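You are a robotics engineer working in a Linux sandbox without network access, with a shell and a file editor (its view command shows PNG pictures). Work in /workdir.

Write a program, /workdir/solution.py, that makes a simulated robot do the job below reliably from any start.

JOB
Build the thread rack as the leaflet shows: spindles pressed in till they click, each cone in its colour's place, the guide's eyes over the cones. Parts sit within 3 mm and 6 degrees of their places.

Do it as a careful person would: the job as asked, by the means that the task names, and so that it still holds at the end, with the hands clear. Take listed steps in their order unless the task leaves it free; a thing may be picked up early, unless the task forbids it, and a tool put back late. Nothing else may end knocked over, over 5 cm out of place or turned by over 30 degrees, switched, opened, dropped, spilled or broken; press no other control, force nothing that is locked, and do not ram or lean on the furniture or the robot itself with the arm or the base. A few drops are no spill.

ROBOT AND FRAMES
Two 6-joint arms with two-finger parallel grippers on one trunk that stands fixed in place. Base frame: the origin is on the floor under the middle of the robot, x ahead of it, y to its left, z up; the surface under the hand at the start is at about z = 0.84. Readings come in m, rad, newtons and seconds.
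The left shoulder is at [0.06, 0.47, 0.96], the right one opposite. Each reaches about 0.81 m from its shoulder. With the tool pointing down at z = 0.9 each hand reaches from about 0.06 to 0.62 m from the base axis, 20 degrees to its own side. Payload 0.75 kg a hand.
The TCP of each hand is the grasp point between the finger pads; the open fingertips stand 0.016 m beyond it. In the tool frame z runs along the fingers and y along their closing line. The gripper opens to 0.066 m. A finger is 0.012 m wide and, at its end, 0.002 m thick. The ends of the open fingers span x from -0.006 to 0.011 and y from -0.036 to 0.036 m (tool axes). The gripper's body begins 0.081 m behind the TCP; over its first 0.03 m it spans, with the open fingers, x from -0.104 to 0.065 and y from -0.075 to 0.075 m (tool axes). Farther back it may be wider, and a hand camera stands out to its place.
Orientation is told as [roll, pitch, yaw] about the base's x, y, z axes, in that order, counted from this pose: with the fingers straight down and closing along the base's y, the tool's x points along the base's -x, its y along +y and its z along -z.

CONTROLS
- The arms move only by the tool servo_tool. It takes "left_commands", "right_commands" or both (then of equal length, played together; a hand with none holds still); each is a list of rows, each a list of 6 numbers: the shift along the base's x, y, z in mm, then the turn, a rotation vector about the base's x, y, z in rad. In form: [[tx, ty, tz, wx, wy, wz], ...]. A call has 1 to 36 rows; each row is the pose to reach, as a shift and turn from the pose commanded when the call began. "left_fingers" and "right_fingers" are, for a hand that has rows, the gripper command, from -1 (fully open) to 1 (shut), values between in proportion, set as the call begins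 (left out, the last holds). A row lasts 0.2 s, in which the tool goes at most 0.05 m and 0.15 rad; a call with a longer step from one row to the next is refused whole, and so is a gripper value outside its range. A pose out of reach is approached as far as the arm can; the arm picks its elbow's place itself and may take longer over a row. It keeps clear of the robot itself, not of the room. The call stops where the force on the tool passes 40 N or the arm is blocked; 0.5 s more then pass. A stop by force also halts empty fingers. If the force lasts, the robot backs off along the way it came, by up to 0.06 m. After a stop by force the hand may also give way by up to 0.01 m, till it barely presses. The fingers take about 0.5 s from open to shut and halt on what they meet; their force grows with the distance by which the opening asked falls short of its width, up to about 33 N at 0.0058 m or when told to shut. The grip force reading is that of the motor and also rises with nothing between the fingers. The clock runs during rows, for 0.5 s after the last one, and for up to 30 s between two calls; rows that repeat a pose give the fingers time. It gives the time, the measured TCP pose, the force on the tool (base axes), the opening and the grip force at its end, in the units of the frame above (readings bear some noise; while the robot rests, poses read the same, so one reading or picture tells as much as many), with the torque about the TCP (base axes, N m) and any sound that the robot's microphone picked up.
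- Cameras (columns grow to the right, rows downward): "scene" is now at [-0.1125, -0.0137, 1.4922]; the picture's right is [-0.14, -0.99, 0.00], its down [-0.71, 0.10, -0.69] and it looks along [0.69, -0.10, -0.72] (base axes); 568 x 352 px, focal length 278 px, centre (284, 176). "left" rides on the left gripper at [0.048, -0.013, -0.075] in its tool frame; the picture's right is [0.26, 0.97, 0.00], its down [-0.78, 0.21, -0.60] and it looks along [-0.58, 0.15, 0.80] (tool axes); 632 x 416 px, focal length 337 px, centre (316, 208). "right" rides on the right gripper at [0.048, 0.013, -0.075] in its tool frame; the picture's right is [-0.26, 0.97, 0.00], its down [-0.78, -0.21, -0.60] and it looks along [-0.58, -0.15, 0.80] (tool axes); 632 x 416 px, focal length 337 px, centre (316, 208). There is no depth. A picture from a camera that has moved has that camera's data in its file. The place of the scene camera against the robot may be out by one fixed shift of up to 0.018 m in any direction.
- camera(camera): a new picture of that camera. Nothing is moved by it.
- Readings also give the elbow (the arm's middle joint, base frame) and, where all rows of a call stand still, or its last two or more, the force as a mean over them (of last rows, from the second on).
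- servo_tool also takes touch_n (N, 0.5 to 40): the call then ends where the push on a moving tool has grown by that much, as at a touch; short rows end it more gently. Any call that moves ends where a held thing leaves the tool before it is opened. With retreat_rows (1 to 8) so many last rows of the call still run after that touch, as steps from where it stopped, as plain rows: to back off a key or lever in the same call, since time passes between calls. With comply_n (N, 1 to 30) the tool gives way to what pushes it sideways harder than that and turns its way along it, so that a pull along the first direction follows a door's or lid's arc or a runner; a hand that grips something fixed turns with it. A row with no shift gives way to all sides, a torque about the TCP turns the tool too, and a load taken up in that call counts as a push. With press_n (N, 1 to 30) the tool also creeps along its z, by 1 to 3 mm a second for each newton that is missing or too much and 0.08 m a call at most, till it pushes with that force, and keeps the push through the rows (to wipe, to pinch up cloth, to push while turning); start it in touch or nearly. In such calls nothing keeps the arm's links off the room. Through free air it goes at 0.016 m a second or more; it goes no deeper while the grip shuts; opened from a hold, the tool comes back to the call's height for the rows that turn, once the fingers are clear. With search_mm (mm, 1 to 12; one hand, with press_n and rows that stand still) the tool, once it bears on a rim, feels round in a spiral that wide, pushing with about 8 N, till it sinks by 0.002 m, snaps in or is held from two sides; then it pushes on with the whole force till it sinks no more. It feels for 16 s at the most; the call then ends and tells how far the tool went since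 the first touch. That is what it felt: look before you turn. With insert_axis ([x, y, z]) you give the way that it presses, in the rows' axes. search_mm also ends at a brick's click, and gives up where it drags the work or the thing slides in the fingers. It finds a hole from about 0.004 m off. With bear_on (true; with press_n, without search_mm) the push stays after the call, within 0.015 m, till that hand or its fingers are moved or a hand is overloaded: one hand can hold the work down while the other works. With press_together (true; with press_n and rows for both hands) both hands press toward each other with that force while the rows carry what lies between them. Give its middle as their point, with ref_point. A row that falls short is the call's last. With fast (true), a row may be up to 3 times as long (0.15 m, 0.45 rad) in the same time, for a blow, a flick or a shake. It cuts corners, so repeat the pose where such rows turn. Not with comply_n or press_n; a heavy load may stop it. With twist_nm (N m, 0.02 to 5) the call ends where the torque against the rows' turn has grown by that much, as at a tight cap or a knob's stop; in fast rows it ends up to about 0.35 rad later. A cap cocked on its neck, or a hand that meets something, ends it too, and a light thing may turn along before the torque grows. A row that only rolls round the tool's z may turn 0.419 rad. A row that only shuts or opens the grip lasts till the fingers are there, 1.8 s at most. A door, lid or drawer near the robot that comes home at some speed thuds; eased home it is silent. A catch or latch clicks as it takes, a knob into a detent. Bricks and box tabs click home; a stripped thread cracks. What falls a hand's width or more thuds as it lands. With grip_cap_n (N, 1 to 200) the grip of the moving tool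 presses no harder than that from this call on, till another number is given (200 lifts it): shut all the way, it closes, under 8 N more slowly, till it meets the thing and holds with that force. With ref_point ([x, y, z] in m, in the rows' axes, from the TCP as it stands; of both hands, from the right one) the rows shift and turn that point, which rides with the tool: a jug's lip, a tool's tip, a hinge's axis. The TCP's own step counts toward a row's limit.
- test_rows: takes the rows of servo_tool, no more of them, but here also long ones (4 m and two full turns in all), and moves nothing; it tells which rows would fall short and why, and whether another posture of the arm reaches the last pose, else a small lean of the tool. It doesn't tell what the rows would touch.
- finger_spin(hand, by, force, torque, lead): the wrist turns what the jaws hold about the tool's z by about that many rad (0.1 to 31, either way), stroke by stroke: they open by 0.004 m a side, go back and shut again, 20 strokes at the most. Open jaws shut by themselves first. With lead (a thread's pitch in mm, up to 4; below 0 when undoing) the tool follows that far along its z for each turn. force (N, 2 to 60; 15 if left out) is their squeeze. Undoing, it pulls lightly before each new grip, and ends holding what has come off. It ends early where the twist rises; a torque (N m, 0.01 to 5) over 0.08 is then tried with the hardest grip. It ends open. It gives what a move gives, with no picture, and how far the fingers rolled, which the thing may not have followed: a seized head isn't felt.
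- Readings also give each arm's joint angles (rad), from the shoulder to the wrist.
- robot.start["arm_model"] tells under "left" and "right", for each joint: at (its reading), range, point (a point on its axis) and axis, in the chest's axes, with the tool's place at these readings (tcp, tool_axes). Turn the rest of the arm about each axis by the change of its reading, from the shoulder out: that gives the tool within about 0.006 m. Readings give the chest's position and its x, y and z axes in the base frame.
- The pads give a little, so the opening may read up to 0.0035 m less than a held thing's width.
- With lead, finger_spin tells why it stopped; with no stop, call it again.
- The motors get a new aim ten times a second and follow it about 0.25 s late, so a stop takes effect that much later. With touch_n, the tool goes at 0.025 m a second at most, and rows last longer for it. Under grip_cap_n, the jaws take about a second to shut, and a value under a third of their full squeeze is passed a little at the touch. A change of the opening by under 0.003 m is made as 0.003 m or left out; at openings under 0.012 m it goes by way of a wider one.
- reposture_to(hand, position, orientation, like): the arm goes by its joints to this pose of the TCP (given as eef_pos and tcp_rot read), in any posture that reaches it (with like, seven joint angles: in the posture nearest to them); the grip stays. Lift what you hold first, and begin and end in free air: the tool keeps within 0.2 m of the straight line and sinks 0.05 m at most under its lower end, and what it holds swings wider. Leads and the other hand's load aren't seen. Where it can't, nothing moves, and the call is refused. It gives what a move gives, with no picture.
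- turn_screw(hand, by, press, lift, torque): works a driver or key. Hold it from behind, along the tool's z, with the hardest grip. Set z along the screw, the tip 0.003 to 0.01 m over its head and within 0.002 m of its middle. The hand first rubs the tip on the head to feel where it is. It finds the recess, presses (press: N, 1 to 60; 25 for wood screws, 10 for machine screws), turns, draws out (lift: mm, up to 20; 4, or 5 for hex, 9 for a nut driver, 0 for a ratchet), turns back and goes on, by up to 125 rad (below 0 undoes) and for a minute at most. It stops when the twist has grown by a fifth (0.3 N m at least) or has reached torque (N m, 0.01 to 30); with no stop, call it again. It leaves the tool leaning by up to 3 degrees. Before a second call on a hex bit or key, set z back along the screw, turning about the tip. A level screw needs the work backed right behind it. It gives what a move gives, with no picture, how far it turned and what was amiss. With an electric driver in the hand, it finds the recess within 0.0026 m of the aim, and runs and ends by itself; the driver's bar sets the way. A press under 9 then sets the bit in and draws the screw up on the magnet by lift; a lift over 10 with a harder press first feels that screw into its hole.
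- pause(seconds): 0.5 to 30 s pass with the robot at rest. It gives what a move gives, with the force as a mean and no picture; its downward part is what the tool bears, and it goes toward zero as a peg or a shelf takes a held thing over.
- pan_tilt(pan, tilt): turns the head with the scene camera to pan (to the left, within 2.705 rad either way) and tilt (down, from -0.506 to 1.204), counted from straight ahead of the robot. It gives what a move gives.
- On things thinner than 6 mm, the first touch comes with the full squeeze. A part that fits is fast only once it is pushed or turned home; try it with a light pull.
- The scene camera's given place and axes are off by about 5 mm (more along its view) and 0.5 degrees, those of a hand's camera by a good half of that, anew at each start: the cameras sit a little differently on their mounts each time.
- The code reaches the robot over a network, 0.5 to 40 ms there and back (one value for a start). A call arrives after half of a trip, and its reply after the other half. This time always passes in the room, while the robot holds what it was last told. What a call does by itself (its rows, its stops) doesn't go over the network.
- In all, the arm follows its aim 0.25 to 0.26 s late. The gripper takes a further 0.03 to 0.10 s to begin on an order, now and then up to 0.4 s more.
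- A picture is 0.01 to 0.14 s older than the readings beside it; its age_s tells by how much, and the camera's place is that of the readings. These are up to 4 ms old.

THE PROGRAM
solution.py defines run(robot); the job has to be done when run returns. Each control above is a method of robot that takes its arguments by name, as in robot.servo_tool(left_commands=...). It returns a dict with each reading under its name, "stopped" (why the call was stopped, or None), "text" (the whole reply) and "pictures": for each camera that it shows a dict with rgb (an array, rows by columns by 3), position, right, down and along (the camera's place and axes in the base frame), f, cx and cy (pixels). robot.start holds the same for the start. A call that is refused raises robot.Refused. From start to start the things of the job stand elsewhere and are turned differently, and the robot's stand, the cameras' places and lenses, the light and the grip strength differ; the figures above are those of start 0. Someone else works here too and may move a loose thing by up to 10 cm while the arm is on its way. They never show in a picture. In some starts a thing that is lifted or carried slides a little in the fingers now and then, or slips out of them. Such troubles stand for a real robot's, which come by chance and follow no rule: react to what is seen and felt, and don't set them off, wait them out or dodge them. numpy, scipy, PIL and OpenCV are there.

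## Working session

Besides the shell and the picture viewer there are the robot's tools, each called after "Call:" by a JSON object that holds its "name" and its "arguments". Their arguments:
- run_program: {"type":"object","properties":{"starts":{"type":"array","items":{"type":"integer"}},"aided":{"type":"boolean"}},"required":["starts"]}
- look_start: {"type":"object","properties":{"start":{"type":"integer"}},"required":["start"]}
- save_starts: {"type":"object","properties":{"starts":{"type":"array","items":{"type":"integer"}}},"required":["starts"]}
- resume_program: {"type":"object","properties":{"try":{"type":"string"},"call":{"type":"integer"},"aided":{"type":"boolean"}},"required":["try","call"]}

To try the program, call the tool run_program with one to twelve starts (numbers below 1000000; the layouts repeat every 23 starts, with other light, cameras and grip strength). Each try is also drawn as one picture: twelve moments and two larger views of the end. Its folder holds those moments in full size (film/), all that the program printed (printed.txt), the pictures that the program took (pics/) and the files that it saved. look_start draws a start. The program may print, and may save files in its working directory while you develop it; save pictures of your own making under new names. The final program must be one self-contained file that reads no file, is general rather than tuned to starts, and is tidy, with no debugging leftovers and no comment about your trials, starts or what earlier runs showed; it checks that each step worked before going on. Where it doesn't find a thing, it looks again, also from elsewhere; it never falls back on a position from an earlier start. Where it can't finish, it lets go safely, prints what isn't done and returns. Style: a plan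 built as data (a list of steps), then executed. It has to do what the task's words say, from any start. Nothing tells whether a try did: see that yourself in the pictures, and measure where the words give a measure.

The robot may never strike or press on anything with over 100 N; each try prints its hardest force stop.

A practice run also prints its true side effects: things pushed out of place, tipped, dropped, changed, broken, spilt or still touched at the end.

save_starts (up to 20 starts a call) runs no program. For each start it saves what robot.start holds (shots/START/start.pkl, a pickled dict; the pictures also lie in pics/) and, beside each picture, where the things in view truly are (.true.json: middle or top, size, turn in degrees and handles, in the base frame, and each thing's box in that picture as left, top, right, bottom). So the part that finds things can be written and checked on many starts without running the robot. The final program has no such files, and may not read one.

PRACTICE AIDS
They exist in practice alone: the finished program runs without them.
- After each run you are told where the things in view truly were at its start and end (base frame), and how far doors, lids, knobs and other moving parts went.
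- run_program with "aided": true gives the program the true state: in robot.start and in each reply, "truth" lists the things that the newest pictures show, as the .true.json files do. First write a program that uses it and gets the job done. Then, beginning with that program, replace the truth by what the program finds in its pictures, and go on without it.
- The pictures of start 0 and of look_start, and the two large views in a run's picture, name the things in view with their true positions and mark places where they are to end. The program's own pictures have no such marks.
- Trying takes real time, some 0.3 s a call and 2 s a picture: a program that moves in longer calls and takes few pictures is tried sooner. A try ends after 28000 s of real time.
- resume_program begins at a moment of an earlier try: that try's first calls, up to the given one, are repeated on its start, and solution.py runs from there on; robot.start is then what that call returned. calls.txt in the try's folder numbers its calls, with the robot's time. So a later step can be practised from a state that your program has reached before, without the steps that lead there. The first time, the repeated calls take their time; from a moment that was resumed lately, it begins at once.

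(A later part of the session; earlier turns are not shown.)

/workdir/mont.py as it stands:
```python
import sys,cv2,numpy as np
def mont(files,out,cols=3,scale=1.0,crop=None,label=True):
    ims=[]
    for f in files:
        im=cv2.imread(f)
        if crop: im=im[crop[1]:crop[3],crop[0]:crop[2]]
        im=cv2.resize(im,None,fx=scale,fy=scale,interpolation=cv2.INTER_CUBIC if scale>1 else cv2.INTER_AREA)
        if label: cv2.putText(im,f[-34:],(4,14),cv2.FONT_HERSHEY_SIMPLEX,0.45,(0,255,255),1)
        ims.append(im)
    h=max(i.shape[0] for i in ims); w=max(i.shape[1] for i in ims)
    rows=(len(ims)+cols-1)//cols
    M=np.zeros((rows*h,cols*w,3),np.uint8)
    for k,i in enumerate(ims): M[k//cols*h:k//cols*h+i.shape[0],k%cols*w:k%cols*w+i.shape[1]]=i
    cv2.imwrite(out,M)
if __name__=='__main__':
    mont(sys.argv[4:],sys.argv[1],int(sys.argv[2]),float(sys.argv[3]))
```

Call:
{"name": "run_program", "arguments": {"starts": [1,3,4,10], "aided": true}}

```text
start 1: the program ran to its end; ended at 138 s after 125 calls; force stops 0; side effects: ts pin1 is still touched; picture: runs/021_start1/film.png
truly, at the start (base frame, m): cone pad middle [0.382, 0.3, 0.855], turned 30.0 degrees; cone holder middle [0.463, -0.227, 0.869], turned 22.0 degrees; cone pad middle [0.574, 0.374, 0.844], turned -61.0 degrees; cone holder middle [0.289, -0.231, 0.863], turned -8.0 degrees; cone pad middle [0.469, 0.353, 0.844], turned 165.0 degrees; cone holder middle [0.393, -0.249, 0.869], turned 3.0 degrees; cone of thread middle [0.555, -0.32, 0.904], turned -90.0 degrees; cone of thread middle [0.377, -0.346, 0.904], turned 25.0 degrees; cone of thread middle [0.46, -0.32, 0.904], turned -90.0 degrees; square mast middle [0.51, 0.285, 0.951], turned -90.0 degrees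; thread guide middle [0.374, -0.04, 0.862], turned -90.0 degrees; spindle middle [0.365, 0.14, 0.896], turned -90.0 degrees; spindle middle [0.46, 0.14, 0.896], turned -90.0 degrees; spindle middle [0.555, 0.14, 0.896], turned -90.0 degrees; thread kit board middle [0.46, -0.04, 0.86], turned -90.0 degrees; thread rack base middle [0.525, -0.04, 0.873], turned -90.0 degrees
truly, at the end (base frame, m): cone pad middle [0.382, 0.3, 0.855], turned 30.0 degrees; cone holder middle [0.463, -0.227, 0.869], turned 22.0 degrees; cone pad middle [0.574, 0.374, 0.844], turned -61.0 degrees; cone holder middle [0.289, -0.231, 0.863], turned -8.0 degrees; cone pad middle [0.469, 0.353, 0.844], turned 165.0 degrees; cone holder middle [0.393, -0.249, 0.869], turned 3.0 degrees; cone of thread middle [0.555, -0.32, 0.904], turned -90.0 degrees; cone of thread middle [0.377, -0.346, 0.904], turned 25.0 degrees; cone of thread middle [0.46, -0.32, 0.904], turned -90.0 degrees; square mast middle [0.51, 0.285, 0.951], turned -90.0 degrees; thread guide middle [0.374, -0.04, 0.862], turned -90.0 degrees; spindle middle [0.502, -0.122, 0.93], turned 166.0 degrees; spindle middle [0.46, 0.14, 0.896], turned -90.0 degrees; thread rack base middle [0.525, -0.04, 0.873], turned -90.0 degrees; thread kit board middle [0.46, -0.04, 0.86], turned -90.0 degrees; leaflet middle [0.763, -0.054, 0.973], turned -90.0 degrees
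Traceback (most recent call last):
  File "solution.py", line 1766, in dev_run
    try: body(L)
         ~~~~^^^
  File "solution.py", line 1803, in body
    if step not in j.mounted: j.carry_out(step);mark(j,str(step))
                              ~~~~~~~~~~~^^^^^^
  File "solution.py", line 1693, in carry_out
    self.mounted[step] = self.mount(things, *self.seat(step))
                         ~~~~~~~~~~^^^^^^^^^^^^^^^^^^^^^^^^^^
  File "solution.py", line 1611, in mount
    thing, observer = arm.held, self.enter(arm, turned_seat)
                                ~~~~~~~~~~^^^^^^^^^^^^^^^^^^
  File "solution.py", line 1787, in g
    t0=time.time();r=f(self,*a,**k);note('  >',name,'#%d'%(len(self.robot.log)-1),'%.1fs'%(time.time()-t0),text(self,r,*a))
                     ~^^^^^^^^^^^^^
  File "solution.py", line 1596, in enter
    raise Trouble(f"the {arm.held.name} does not go in")
<run_path>.Trouble: the spindle does not go in

calls 126 pics 24 t 138.3 real 189

start 3: the program ran to its end; ended at 942 s after 691 calls; force stops 0; side effects: none; picture: runs/021_start3/film.png
truly, at the start (base frame, m): cone pad middle [0.355, 0.223, 0.854], turned 38.0 degrees; cone holder middle [0.412, -0.193, 0.869], turned -27.0 degrees; cone pad middle [0.5, 0.364, 0.844], turned 81.0 degrees; cone holder middle [0.51, -0.23, 0.869], turned -90.0 degrees; cone pad middle [0.537, 0.227, 0.855], turned 118.0 degrees; cone holder middle [0.601, -0.204, 0.869], turned 25.0 degrees; cone of thread middle [0.605, -0.32, 0.904], turned -90.0 degrees; cone of thread middle [0.387, -0.379, 0.904], turned -42.0 degrees; cone of thread middle [0.51, -0.32, 0.904], turned -90.0 degrees; square mast middle [0.56, 0.285, 0.951], turned -90.0 degrees; thread guide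 middle [0.424, -0.04, 0.862], turned -90.0 degrees; spindle middle [0.415, 0.14, 0.896], turned -90.0 degrees; spindle middle [0.51, 0.14, 0.896], turned -90.0 degrees; spindle middle [0.605, 0.14, 0.896], turned -90.0 degrees
truly, at the end (base frame, m): cone pad middle [0.553, -0.125, 0.873], turned -35.0 degrees; cone pad middle [0.553, -0.04, 0.873], turned 179.0 degrees; cone pad middle [0.553, 0.045, 0.873], turned -2.0 degrees; cone of thread middle [0.553, 0.045, 0.931], turned -154.0 degrees; cone of thread middle [0.554, -0.042, 0.931], turned 58.0 degrees; cone of thread middle [0.553, -0.126, 0.931], turned 67.0 degrees; square mast middle [0.617, -0.04, 0.969], turned 180.0 degrees; thread guide middle [0.585, -0.04, 1.06], turned -90.0 degrees; thread rack base middle [0.575, -0.04, 0.873], turned -90.0 degrees; thread kit board middle [0.51, -0.04, 0.86], turned -90.0 degrees; leaflet middle [0.812, -0.048, 0.973], turned -89.0 degrees
spindle True [-0.1 -0.1  0.5  0.7  2.8 -0. ]
spindle True [0.  0.1 0.5 3.  0.6 0. ]
spindle True [-0.1  0.2  0.6  4.7 -2.1  0. ]
pad False [ 0.  -0.1 -0.2  5.4 11.9  0. ]
pad False [ 0.2  0.2 -0.5 -5.5  0.4 -0. ]
pad False [ 0.   0.1 -0.3 -8.6 -2.4 -0. ]
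holder False [ 0.4 -0.3 -0.4 -1.7  5.8  0. ]
holder False [ 0.1 -0.3 -0.4  0.3  3.1 -0. ]
holder False [ 0.5 -0.5 -0.2  0.3 -0.6  0. ]
red cone False [ 0.1  0.3  0.1 -8.1  2.9  0. ]
yellow cone False [ 0.7 -1.   0.1  0.7  0.5 -0. ]
blue cone False [ 0.2 -1.1 -0.3  5.9 -0.5 -0. ]
mast False [-0.1 -0.2  1.1 -0.7 -4.2 -0.4]
guide False [  0.    0.1   1.5  -0.  -17.4  -1.3]
calls 692 pics 144 t 940.9 real 1309

start 4: the program ran to its end; ended at 886 s after 649 calls; force stops 0; side effects: ts guide is still touched; picture: runs/021_start4/film.png
truly, at the start (base frame, m): cone pad middle [0.365, 0.328, 0.855], turned -100.0 degrees; cone holder middle [0.414, -0.122, 0.869], turned -67.0 degrees; cone pad middle [0.461, 0.243, 0.855], turned -91.0 degrees; cone holder middle [0.541, -0.191, 0.869], turned 147.0 degrees; cone pad middle [0.54, 0.404, 0.844], turned -98.0 degrees; cone holder middle [0.65, -0.168, 0.869], turned 33.0 degrees; cone of thread middle [0.605, -0.27, 0.904], turned -90.0 degrees; cone of thread middle [0.441, -0.292, 0.904], turned 2.0 degrees; cone of thread middle [0.51, -0.27, 0.904], turned -90.0 degrees; square mast middle [0.56, 0.335, 0.951], turned -90.0 degrees; thread guide middle [0.42, 0.047, 0.862], turned -116.0 degrees; spindle middle [0.415, 0.19, 0.896], turned -90.0 degrees; spindle middle [0.51, 0.19, 0.896], turned -90.0 degrees; spindle middle [0.605, 0.19, 0.896], turned -90.0 degrees
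truly, at the end (base frame, m): cone pad middle [0.554, -0.075, 0.873], turned -20.0 degrees; cone pad middle [0.553, 0.095, 0.873], turned -23.0 degrees; cone pad middle [0.553, 0.01, 0.873], turned -9.0 degrees; cone of thread middle [0.553, 0.094, 0.931], turned -148.0 degrees; cone of thread middle [0.552, 0.01, 0.931], turned 64.0 degrees; cone of thread middle [0.553, -0.076, 0.931], turned 66.0 degrees; square mast middle [0.617, 0.01, 0.969], turned 0.0 degrees; thread guide middle [0.52, 0.007, 1.095], turned -80.0 degrees; thread rack base middle [0.575, 0.01, 0.873], turned -90.0 degrees; thread kit board middle [0.51, 0.01, 0.86], turned -90.0 degrees; leaflet middle [0.814, 0.012, 0.973], turned -89.0 degrees
truly, parts that move: locker 14 door turns from 0 (shut) to 100 (open) degrees: 0 at the start, 0 to 0 on the way, 0 at the end
spindle True [ 0.2  0.  -0.2  2.2 -1.9 -0. ]
spindle True [ 0.1 -0.1  0.4 -0.3 -0.2 -0. ]
spindle True [ 0.1  0.2 -0.   2.5  2.6  0. ]
pad False [ 0.7 -0.1 -0.2 -2.9 10.  -0. ]
pad False [-0.  -0.2 -0.5 -2.4  0.5  0. ]
pad False [ 0.1 -0.1 -0.4 -8.3  0.6  0. ]
holder False [ 0.4  0.5 -0.2 -1.5  1.9  0. ]
holder False [ 0.2 -0.3 -0.3  1.3 -1.8 -0. ]
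holder False [ 0.5 -0.1 -0.3 -1.6  0.5 -0. ]
red cone False [ 0.  -0.8 -0.1  3.6 -3.   0. ]
yellow cone False [-0.7  0.1  0.   1.  -4.4  0. ]
blue cone False [ 0.2 -0.5 -0.2  2.   0.2 -0. ]
mast False [-0.1  0.3  0.4  2.1 -3.4  1.2]
Traceback (most recent call last):
  File "solution.py", line 1766, in dev_run
    try: body(L)
         ~~~~^^^
  File "solution.py", line 1803, in body
    if step not in j.mounted: j.carry_out(step);mark(j,str(step))
                              ~~~~~~~~~~~^^^^^^
  File "solution.py", line 1693, in carry_out
    self.mounted[step] = self.mount(things, *self.seat(step))
                         ~~~~~~~~~~^^^^^^^^^^^^^^^^^^^^^^^^^^
  File "solution.py", line 1611, in mount
    thing, observer = arm.held, self.enter(arm, turned_seat)
                                ~~~~~~~~~~^^^^^^^^^^^^^^^^^^
  File "solution.py", line 1787, in g
    t0=time.time();r=f(self,*a,**k);note('  >',name,'#%d'%(len(self.robot.log)-1),'%.1fs'%(time.time()-t0),text(self,r,*a))
                     ~^^^^^^^^^^^^^
  File "solution.py", line 1589, in enter
    arm.glide(tool(9 * MM), 4 * MM)
    ~~~~~~~~~^^^^^^^^^^^^^^^^^^^^^^
  File "solution.py", line 912, in glide
    lag = self.step(target) @ unit(way)
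          ~~~~~~~~~^^^^^^^^
  File "solution.py", line 1774, in step
    m=_step(self,goal);note('      step %s z %.1f miss'%(self.name[0],goal[2,3]*1000),m*1000,'F',self.force,'w %.1f'%(self.width*1000));return m
  File "solution.py", line 894, in step
    plan, aim = self.reachable(goal), moved(goal, self.trim)
                ~~~~~~~~~~~~~~^^^^^^
  File "solution.py", line 888, in reachable
    raise Trouble(f"the {self.name} arm does not reach")
<run_path>.Trouble: the left arm does not reach

calls 650 pics 135 t 884.8 real 1274

start 10: the program ran to its end; ended at 203 s after 157 calls; force stops 0; side effects: ts pin2 is still touched; picture: runs/021_start10/film.png
truly, at the start (base frame, m): cone pad middle [0.405, 0.16, 0.855], turned 57.0 degrees; cone holder middle [0.351, -0.25, 0.869], turned 134.0 degrees; cone pad middle [0.504, 0.166, 0.855], turned 99.0 degrees; cone holder middle [0.468, -0.256, 0.869], turned 69.0 degrees; cone pad middle [0.413, 0.244, 0.855], turned -85.0 degrees; cone holder middle [0.554, -0.293, 0.869], turned -116.0 degrees; cone of thread middle [0.555, -0.37, 0.904], turned -90.0 degrees; cone of thread middle [0.395, -0.526, 0.863], turned -8.0 degrees; cone of thread middle [0.46, -0.37, 0.904], turned -90.0 degrees; square mast middle [0.51, 0.235, 0.951], turned -90.0 degrees; thread guide middle [0.377, -0.056, 0.862], turned -87.0 degrees; spindle middle [0.365, 0.09, 0.896], turned -90.0 degrees; spindle middle [0.46, 0.09, 0.896], turned -90.0 degrees; spindle middle [0.555, 0.09, 0.896], turned -90.0 degrees; thread kit board middle [0.46, -0.09, 0.86], turned -90.0 degrees; thread rack base middle [0.525, -0.09, 0.873], turned -90.0 degrees
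truly, at the end (base frame, m): cone pad middle [0.405, 0.16, 0.855], turned 57.0 degrees; cone holder middle [0.351, -0.25, 0.869], turned 134.0 degrees; cone pad middle [0.504, 0.166, 0.855], turned 99.0 degrees; cone holder middle [0.468, -0.256, 0.869], turned 69.0 degrees; cone pad middle [0.413, 0.244, 0.855], turned -85.0 degrees; cone holder middle [0.554, -0.293, 0.869], turned -115.0 degrees; cone of thread middle [0.555, -0.37, 0.904], turned -90.0 degrees; cone of thread middle [0.395, -0.526, 0.863], turned -8.0 degrees; cone of thread middle [0.46, -0.37, 0.904], turned -90.0 degrees; square mast middle [0.51, 0.235, 0.951], turned -90.0 degrees; thread guide middle [0.377, -0.056, 0.862], turned -87.0 degrees; spindle middle [0.541, -0.192, 0.874], turned -109.0 degrees; spindle middle [0.461, 0.088, 0.939], turned -90.0 degrees; spindle middle [0.555, 0.09, 0.896], turned -90.0 degrees; thread kit board middle [0.46, -0.09, 0.86], turned -90.0 degrees; thread rack base middle [0.525, -0.09, 0.873], turned -90.0 degrees
spindle False [-0.   0.   0.2 -3.6  1.4  0. ]
Traceback (most recent call last):
  File "solution.py", line 1766, in dev_run
    try: body(L)
         ~~~~^^^
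  File "solution.py", line 1803, in body
    if step not in j.mounted: j.carry_out(step);mark(j,str(step))
                              ~~~~~~~~~~~^^^^^^
  File "solution.py", line 1693, in carry_out
    self.mounted[step] = self.mount(things, *self.seat(step))
                         ~~~~~~~~~~^^^^^^^^^^^^^^^^^^^^^^^^^^
  File "solution.py", line 1611, in mount
    thing, observer = arm.held, self.enter(arm, turned_seat)
                                ~~~~~~~~~~^^^^^^^^^^^^^^^^^^
  File "solution.py", line 1787, in g
    t0=time.time();r=f(self,*a,**k);note('  >',name,'#%d'%(len(self.robot.log)-1),'%.1fs'%(time.time()-t0),text(self,r,*a))
                     ~^^^^^^^^^^^^^
  File "solution.py", line 1583, in enter
    self.make_way(arm, arm.angles_for(poses), WIDEST)
    ~~~~~~~~~~~~~^^^^^^^^^^^^^^^^^^^^^^^^^^^^^^^^^^^^
  File "solution.py", line 1064, in make_way
    self.park(arm.partner)
    ~~~~~~~~~^^^^^^^^^^^^^
  File "solution.py", line 1057, in park
    raise Trouble(f"the {arm.name} arm has no free way back")
<run_path>.Trouble: the left arm has no free way back

calls 158 pics 29 t 202.5 real 289
```

```bash
cd /workdir; awk '/surveyed/,0' runs/021_start1/detail.txt | cut -c1-150 | head -60; echo ======; awk '/surveyed/,0' runs/021_start10/detail.txt | cut -c1-150 | head -70
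```

```text
== call 20 t=43 surveyed
#21 look head 2.9s boa92/161 bas89/213[0 0 0] red84/79[-1 0 0] yel89/111[-1 1 0] blu89/91[-1 0 0] pad95/51[2 1 1] pad94/60[2 1 1] pad91/64[2 1 0] hol9
  > plan_legs #21 0.1s spindle R45/72(1.0)
  > plan_legs #21 0.2s spindle R55/72(1.8)
  > plan_legs #21 0.3s spindle L50/72(4.2)
#23 look right 0.8s boa88/20 spi84/100[2 2 0] spi82/53[2 1 0] gui50/58[1 2 0] fin70/78 fin95/78 
#25 look right 0.7s boa92/15 spi80/100[2 2 0] spi81/51[2 1 0] gui52/48[1 2 0] fin72/78 fin96/78 
      step r z 932.2 miss [ 0.  -0.   0.1] F [-5.5 -8.6  0.5] w 32.0
      step r z 928.1 miss [-0.9  0.5 -0.6] F [ -6.8 -10.4  -0.8] w 32.0
      step r z 924.0 miss [ 0.1  0.8 -0.1] F [ -4.6 -10.    1.1] w 32.0
      step r z 933.8 miss [ 0.1  0.  -2.5] F [ 1.2  1.7 -4.7] w 8.8
      step r z 943.5 miss [ 0.4 -0.2 -0.4] F [ 0.5  0.1 -4.7] w 8.8
  > pick #32 14.3s True w 8.8 F 28
  > watch #37 6.4s left
#38 look right 0.8s boa99/16 bas90/181[1 1 0] hol86/127[1 1 0] hol86/127[1 1 0] spi53/84[2 0 0] fin48/75 fin93/68 
#39 look left 1.5s boa99/22 bas89/368[1 1 0] hol99/36[1 1 0] hol98/57[1 1 0] hol99/36[1 1 0] spi83/36[1 0 0] gui65/268[1 1 0] fin91/78 fin95/72 
      step r z 957.9 miss [ 1.2 -0.6 -1.1] F [ 6.2  9.8 -1.1] w 8.8
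      step r z 954.5 miss [ 1.2 -1.4 -0.8] F [ 6.  10.  -1.2] w 8.8
      step r z 951.1 miss [-0.1  0.4 -0. ] F [ 7.2  9.4 -1.2] w 8.8
#43 look left 0.9s boa99/21 bas88/360[1 1 0] hol99/23[1 1 0] hol95/41[1 1 0] hol99/23[1 1 0] spi79/41[1 0 0] gui65/265[1 1 0] fin88/78 fin95/72 
      step r z 948.9 miss [-0.3  1.   2.9] F [-2.1 -2.9  0.1] w 8.8
      step r z 946.7 miss [0.2 1.5 3.3] F [-3.8 -5.9 -1.4] w 8.8
      step r z 944.5 miss [0.5 1.7 2.8] F [-5.2 -5.9 -0.2] w 8.8
      step r z 948.7 miss [-1.2 -0.6 -5.4] F [ 1.   0.9 -4.3] w 8.8
      step r z 952.9 miss [-0.9 -0.5 -3.2] F [ 1.   0.7 -4.5] w 8.8
      step r z 957.0 miss [-0.5 -0.1 -1.4] F [ 0.2  0.7 -4.2] w 8.8
#50 look right 0.9s boa99/16 bas93/175[1 1 0] hol86/127[1 1 0] hol86/128[1 1 0] spi51/80[1 0 0] fin48/74 fin92/69 
      step r z 954.0 miss [-0.4 -0.   1.5] F [0.1 1.  1.3] w 8.8
      step r z 950.9 miss [-0.2  0.2  0.9] F [1.2 0.7 2.3] w 8.8
#53 look left 1.0s boa99/21 bas88/354[1 1 0] hol99/21[1 1 0] hol98/37[1 1 0] hol99/21[1 1 0] spi90/37[1 0 1] gui67/260[1 1 0] fin90/78 fin97/72 
      step r z 948.9 miss [0.2 0.4 1.2] F [1.4 0.3 2.5] w 8.8
      step r z 946.8 miss [-0.4 -0.   0.3] F [0.1 0.9 2.9] w 8.8
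      step r z 944.8 miss [-0.2  0.1 -0.1] F [0.4 1.3 2.7] w 8.8
      step r z 942.2 miss [-0.1  0.1 -0.1] F [1.4 0.4 2.7] w 8.8
      step r z 939.6 miss [-0.7  0.5 -2.5] F [0.7 0.7 3.6] w 8.8
      step r z 936.9 miss [-1.7  0.4 -5.1] F [-0.7 -0.3  6.8] w 8.8
      step r z 934.3 miss [-2.5  0.6 -7.5] F [0.  0.7 9.6] w 8.8
      step r z 940.1 miss [-0.2  1.2 -1.9] F [ 2.1 -0.4 -2.9] w 8.8
      step r z 945.8 miss [ 2.9 -0.1  2.9] F [-0.2  0.4 -4.4] w 8.8
      step r z 951.6 miss [ 2.9 -0.7  3.2] F [ 1.2  0.  -5.1] w 8.8
      step r z 957.3 miss [ 2.3 -0.6  1.5] F [ 0.1  0.8 -4. ] w 8.8
#65 look right 0.7s boa99/16 bas92/187[1 1 0] hol89/131[1 1 0] hol89/131[1 1 0] spi36/80[2 0 -1] fin48/74 fin91/68 
      step r z 954.2 miss [ 0.8 -1.6  4.1] F [0.5 0.2 1.8] w 8.8
      step r z 951.2 miss [ 0.1 -1.9  2. ] F [1.4 1.9 2.3] w 8.8
#68 look left 0.9s boa99/20 bas90/336[1 1 0] hol99/22[1 1 0] spi91/31[1 0 0] gui70/262[1 1 0] fin91/78 fin96/72 
      step r z 949.0 miss [0.  0.2 3.4] F [2.9 3.5 0.5] w 8.8
      step r z 946.9 miss [0.1 0.2 1.4] F [1.2 1.  2. ] w 8.8
      step r z 944.8 miss [-0.2 -0.3 -0.5] F [0.9 2.1 1.5] w 8.8
      step r z 942.1 miss [-0.2 -0.  -1.6] F [0.6 1.7 2.8] w 8.8
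      step r z 939.5 miss [-0.6  0.3 -2.1] F [0.4 1.7 3.4] w 8.8
      step r z 936.9 miss [-1.8  0.8 -4.8] F [1.4 3.5 6.9] w 8.8
      step r z 934.3 miss [-2.5  1.  -7.1] F [1.  3.2 9.1] w 8.8
      step r z 940.0 miss [ 0.3  1.5 -1.5] F [ 2.6  1.9 -2.6] w 8.8
      step r z 945.8 miss [ 2.3 -0.   1.9] F [ 0.2 -0.6 -3.3] w 8.8
      step r z 951.5 miss [ 3.4 -0.6  2.8] F [ 0.4 -0.1 -4.8] w 8.8
      step r z 957.3 miss [ 2.4 -1.5  1. ] F [ 1.4  1.  -3.3] w 8.8
#80 look right 0.7s boa98/17 bas92/184[1 1 0] hol88/131[1 1 0] hol88/131[1 1 0] spi38/82[2 0 -1] fin49/74 fin92/67 
      step r z 954.2 miss [ 0.2 -0.3  2.5] F [0.8 0.6 2.7] w 8.8
      step r z 951.1 miss [ 0.2 -0.3  2.1] F [0.1 0.  2.2] w 8.8
#83 look left 0.8s boa99/20 bas90/337[1 1 0] hol99/18[1 1 0] spi91/31[2 -1 0] gui68/257[1 1 0] fin90/78 fin96/72 
======
== call 20 t=41 surveyed
#21 look head 3.6s boa90/171 bas94/152[-5 1 0] red62/82[25 -18 -30] yel77/90[-3 2 0] blu82/80[-4 0 0] pad97/29[-6 1 0] pad97/32[-6 1 0] pad97/33[-6 1 
  > plan_legs #21 0.1s spindle R45/72(0.9)
  > plan_legs #21 0.1s spindle R45/72(1.0)
  > plan_legs #21 0.1s spindle R55/72(2.1)
#26 look right 0.9s boa88/35 pad91/102[-6 1 0] pad88/101[-6 2 1] spi76/100[-5 1 0] gui87/186[-5 2 0] fin70/78 fin98/78 
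#28 look right 1.0s boa92/31 pad79/21[-5 2 0] pad92/90[-6 1 0] pad87/104[-6 2 1] spi69/98[-5 1 0] gui83/107[-5 2 0] fin72/78 fin98/78 
      step r z 932.1 miss [ 1.4 -2.8 -1.8] F [ -3.7 -11.5   0.5] w 32.1
      step r z 928.2 miss [-1.3 -1.6 -3.8] F [-1.7 -4.4  1.8] w 32.1
      step r z 924.2 miss [-0.4 -0.1 -1.5] F [ -4.5 -11.7  -0.2] w 32.1
      step r z 934.0 miss [-0.   0.6 -2. ] F [ 0.4  0.1 -4.4] w 8.7
      step r z 943.7 miss [ 0.3  1.  -1.5] F [-1.3  0.  -4.6] w 8.7
  > pick #35 26.0s True w 8.7 F 26
  > watch #41 22.5s left
#42 look right 1.2s boa99/16 bas99/56[-5 2 0] blu83/40[-5 1 0] hol83/93[-5 1 0] hol94/95[-5 2 0] spi67/79[-6 2 0] fin54/77 fin96/69 
#43 look left 2.1s boa83/44 bas96/212[-5 1 0] red90/217[-4 1 0] yel43/47[-3 3 0] blu85/183[-4 1 0] hol97/90[-4 1 0] hol98/30[-4 1 0] hol96/85[-4 1 0] 
      step r z 959.2 miss [1.4 1.6 5.1] F [-5.  -5.4 -1. ] w 8.7
      step r z 955.3 miss [1.6 0.1 3. ] F [-4.9 -5.8 -2.3] w 8.7
      step r z 951.5 miss [0.5 0.9 2.2] F [-5.5 -6.8 -1.1] w 8.7
#47 look left 1.3s boa78/45 bas96/184[-5 1 0] red89/218[-4 1 0] yel50/52[-3 3 0] blu85/177[-4 1 0] hol96/90[-4 1 0] hol94/30[-4 1 0] hol95/90[-4 1 0] 
      step r z 949.2 miss [-0.   0.9  0.4] F [-5.8 -6.3 -0.4] w 8.7
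      step r z 947.1 miss [-0.5  0.2 -0.9] F [-4.  -4.8 -0.6] w 8.7
      step r z 945.0 miss [-0.6 -0.1 -0.8] F [-4.2 -5.9  0. ] w 8.7
      step r z 942.4 miss [-1.4 -1.  -2.2] F [-0.8 -1.3  1.9] w 8.7
      step r z 939.7 miss [-2.1 -1.  -3.7] F [2.  2.5 3.2] w 8.7
      step r z 937.1 miss [-3.5  0.4 -6. ] F [5.4 5.1 9.2] w 8.7
      step r z 942.2 miss [ 1.4 -0.1 -2.7] F [ 1.3  1.2 -4.2] w 8.7
      step r z 947.3 miss [2.5 0.6 1.5] F [-0.6 -0.4 -4.9] w 8.7
      step r z 952.4 miss [ 1.1 -0.6 -0.2] F [-0.5  0.4 -4.7] w 8.7
      step r z 957.5 miss [ 1.2 -0.1  0.3] F [ 0.3  0.1 -4.8] w 8.7
#58 look right 0.8s boa99/15 bas96/108[-5 1 0] blu77/15[-4 1 0] hol87/132[-5 1 0] hol97/37[-4 1 0] spi58/80[-3 0 1] fin55/77 fin96/69 
      step r z 954.5 miss [-1.1 -0.3  3.2] F [-0.6 -0.6  1.4] w 8.7
      step r z 951.5 miss [-1.1  0.6  2.1] F [2.  2.2 1.5] w 8.7
#61 look left 1.2s boa91/43 bas96/178[-5 1 0] red90/212[-4 1 0] yel56/47[-3 2 0] blu86/174[-4 1 0] hol96/98[-4 1 0] hol98/32[-4 1 0] hol96/88[-4 1 0] 
      step r z 949.4 miss [ 0.4 -0.6  0.8] F [0.6 0.9 2.2] w 8.7
      step r z 947.5 miss [ 0.5 -1.   1.3] F [ 0.  -0.1  1.4] w 8.7
      step r z 945.5 miss [ 0.7 -0.5  0.8] F [-1.2 -0.5  1.7] w 8.7
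      step r z 942.9 miss [-0.  -0.9 -0.4] F [1.3 1.9 2.8] w 8.7
      step r z 940.3 miss [-1.2  0.1 -2.7] F [2.9 4.5 5.4] w 8.7
      step r z 937.7 miss [-2.   0.1 -5.3] F [1.7 1.7 6.4] w 8.7
      step r z 935.0 miss [-4.2  1.9 -7.1] F [ 4.6  3.4 11.4] w 8.7
      step r z 940.8 miss [ 1.6  0.2 -1.9] F [ 4.   3.9 -3.3] w 8.7
      step r z 946.5 miss [4.2 0.3 2.3] F [-0.6  0.3 -4.4] w 8.7
      step r z 952.3 miss [ 3.4 -0.5  0.3] F [-0.9  0.7 -4.8] w 8.7
      step r z 958.0 miss [ 1.8 -0.5  1.2] F [ 0.1  1.  -5.2] w 8.7
#73 look right 0.7s boa99/15 bas94/110[-5 1 0] blu75/20[-4 1 0] hol91/130[-5 1 0] hol98/43[-4 1 0] spi42/79[-2 0 0] fin55/78 fin97/68 
      step r z 955.2 miss [-0.  -1.3  3.1] F [-1.1 -0.5  1.7] w 8.7
      step r z 952.2 miss [-0.1 -1.1  2. ] F [-1.   0.1  1.1] w 8.7
#76 look left 1.5s boa92/43 bas95/170[-5 1 0] red88/216[-4 1 0] yel56/48[-3 2 0] blu87/174[-4 1 0] hol97/86[-4 1 0] hol99/29[-4 1 0] hol96/89[-4 1 0] 
      step r z 950.2 miss [-0.6 -0.4  0.3] F [0.1 0.7 1.7] w 8.7
      step r z 948.4 miss [-0.3  0.1  2. ] F [2.  2.2 1.6] w 8.7
      step r z 946.6 miss [-0.1  0.5  1.1] F [2.1 2.7 1.3] w 8.7
      step r z 944.0 miss [-0.1  0.3 -0.6] F [-0.1 -0.1  1.1] w 8.7
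      step r z 941.4 miss [ 0.1  0.7 -1.3] F [-0.4  1.   2.7] w 8.7
      step r z 938.7 miss [-1.   0.7 -4. ] F [-1.2 -1.8  4.5] w 8.7
      step r z 936.1 miss [-2.4  1.1 -6.4] F [1.9 0.5 7.3] w 8.7
      step r z 941.9 miss [-0.1  0.8 -0.9] F [ 0.2 -0.2 -2.9] w 8.7
      step r z 947.6 miss [1.  0.6 2.1] F [-0.7  0.2 -3.3] w 8.7
      step r z 953.4 miss [1.1 0.  1. ] F [-0.8 -0.1 -4.7] w 8.7
      step r z 959.1 miss [1.  0.2 0.6] F [ 0.2 -0.7 -4.9] w 8.7
#88 look right 0.7s boa98/15 bas93/102[-5 1 0] blu80/24[-4 1 0] hol89/128[-5 1 0] hol96/45[-5 1 0] spi40/81[-2 0 -2] fin56/78 fin96/68 
      step r z 956.1 miss [-0.6 -0.7  2.8] F [-0.4 -1.1 -0.3] w 8.7
      step r z 953.1 miss [-1.1 -0.3  1.2] F [0.7 1.3 1.2] w 8.7
#91 look left 1.3s boa92/43 bas96/179[-5 1 0] red88/217[-4 1 0] yel55/48[-3 2 0] blu86/173[-4 1 0] hol96/97[-5 1 0] hol99/30[-5 1 0] hol96/88[-5 1 0] 
      step r z 950.8 miss [-1.  -0.   2.7] F [-0.8 -0.7  1.2] w 8.7
      step r z 948.7 miss [-0.9 -0.1  0.8] F [ 0.7 -0.5  1.1] w 8.7
      step r z 946.6 miss [-0.   0.6 -0.3] F [1.8 1.3 1.5] w 8.7
      step r z 944.0 miss [-0.   0.4 -0.8] F [0.8 0.2 2. ] w 8.7
      step r z 941.4 miss [-0.1  0.3 -1.1] F [0.6 1.  3.8] w 8.7
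      step r z 938.7 miss [-1.4  0.3 -3.7] F [2.1 2.  6.6] w 8.7
```

```bash
cd /workdir; cat zoom.py; ls runs/021_start1/pics | head -30; python3 mont.py v/m.jpg 3 0.5 runs/021_start1/o00{38,53,65,68}.jpg runs/021_start10/o00{47,91}.jpg
```

```text
import cv2,numpy as np
def zoom(items,out,cols=3,size=480,gamma=1.0):
    ims=[]
    for f,cx,cy,r in items:
        im=cv2.imread(f) if isinstance(f,str) else f
        s=size/(2*r)
        M=np.array([[s,0,-(cx-r)*s],[0,s,-(cy-r)*s]])
        z=cv2.warpAffine(im,M,(size,size),flags=cv2.INTER_CUBIC)
        z=(255*(z/255.)**gamma).astype(np.uint8)
        ims.append(z)
    rows=(len(ims)+cols-1)//cols
    M=np.zeros((rows*size,cols*size,3),np.uint8)
    for k,i in enumerate(ims): M[k//cols*size:(k//cols+1)*size,k%cols*size:(k%cols+1)*size]=i
    cv2.imwrite(out,M)
000_left.json
000_left.png
000_right.json
000_right.png
000_scene.json
000_scene.png
010_scene.json
010_scene.png
013_left.json
013_left.png
015_left.json
015_left.png
018_left.json
018_left.png
020_right.json
020_right.png
023_right.json
023_right.png
025_right.json
025_right.png
026_scene.json
026_scene.png
029_right.json
029_right.png
031_right.json
031_right.png
048_right.json
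048_right.png
049_left.json
049_left.png
```

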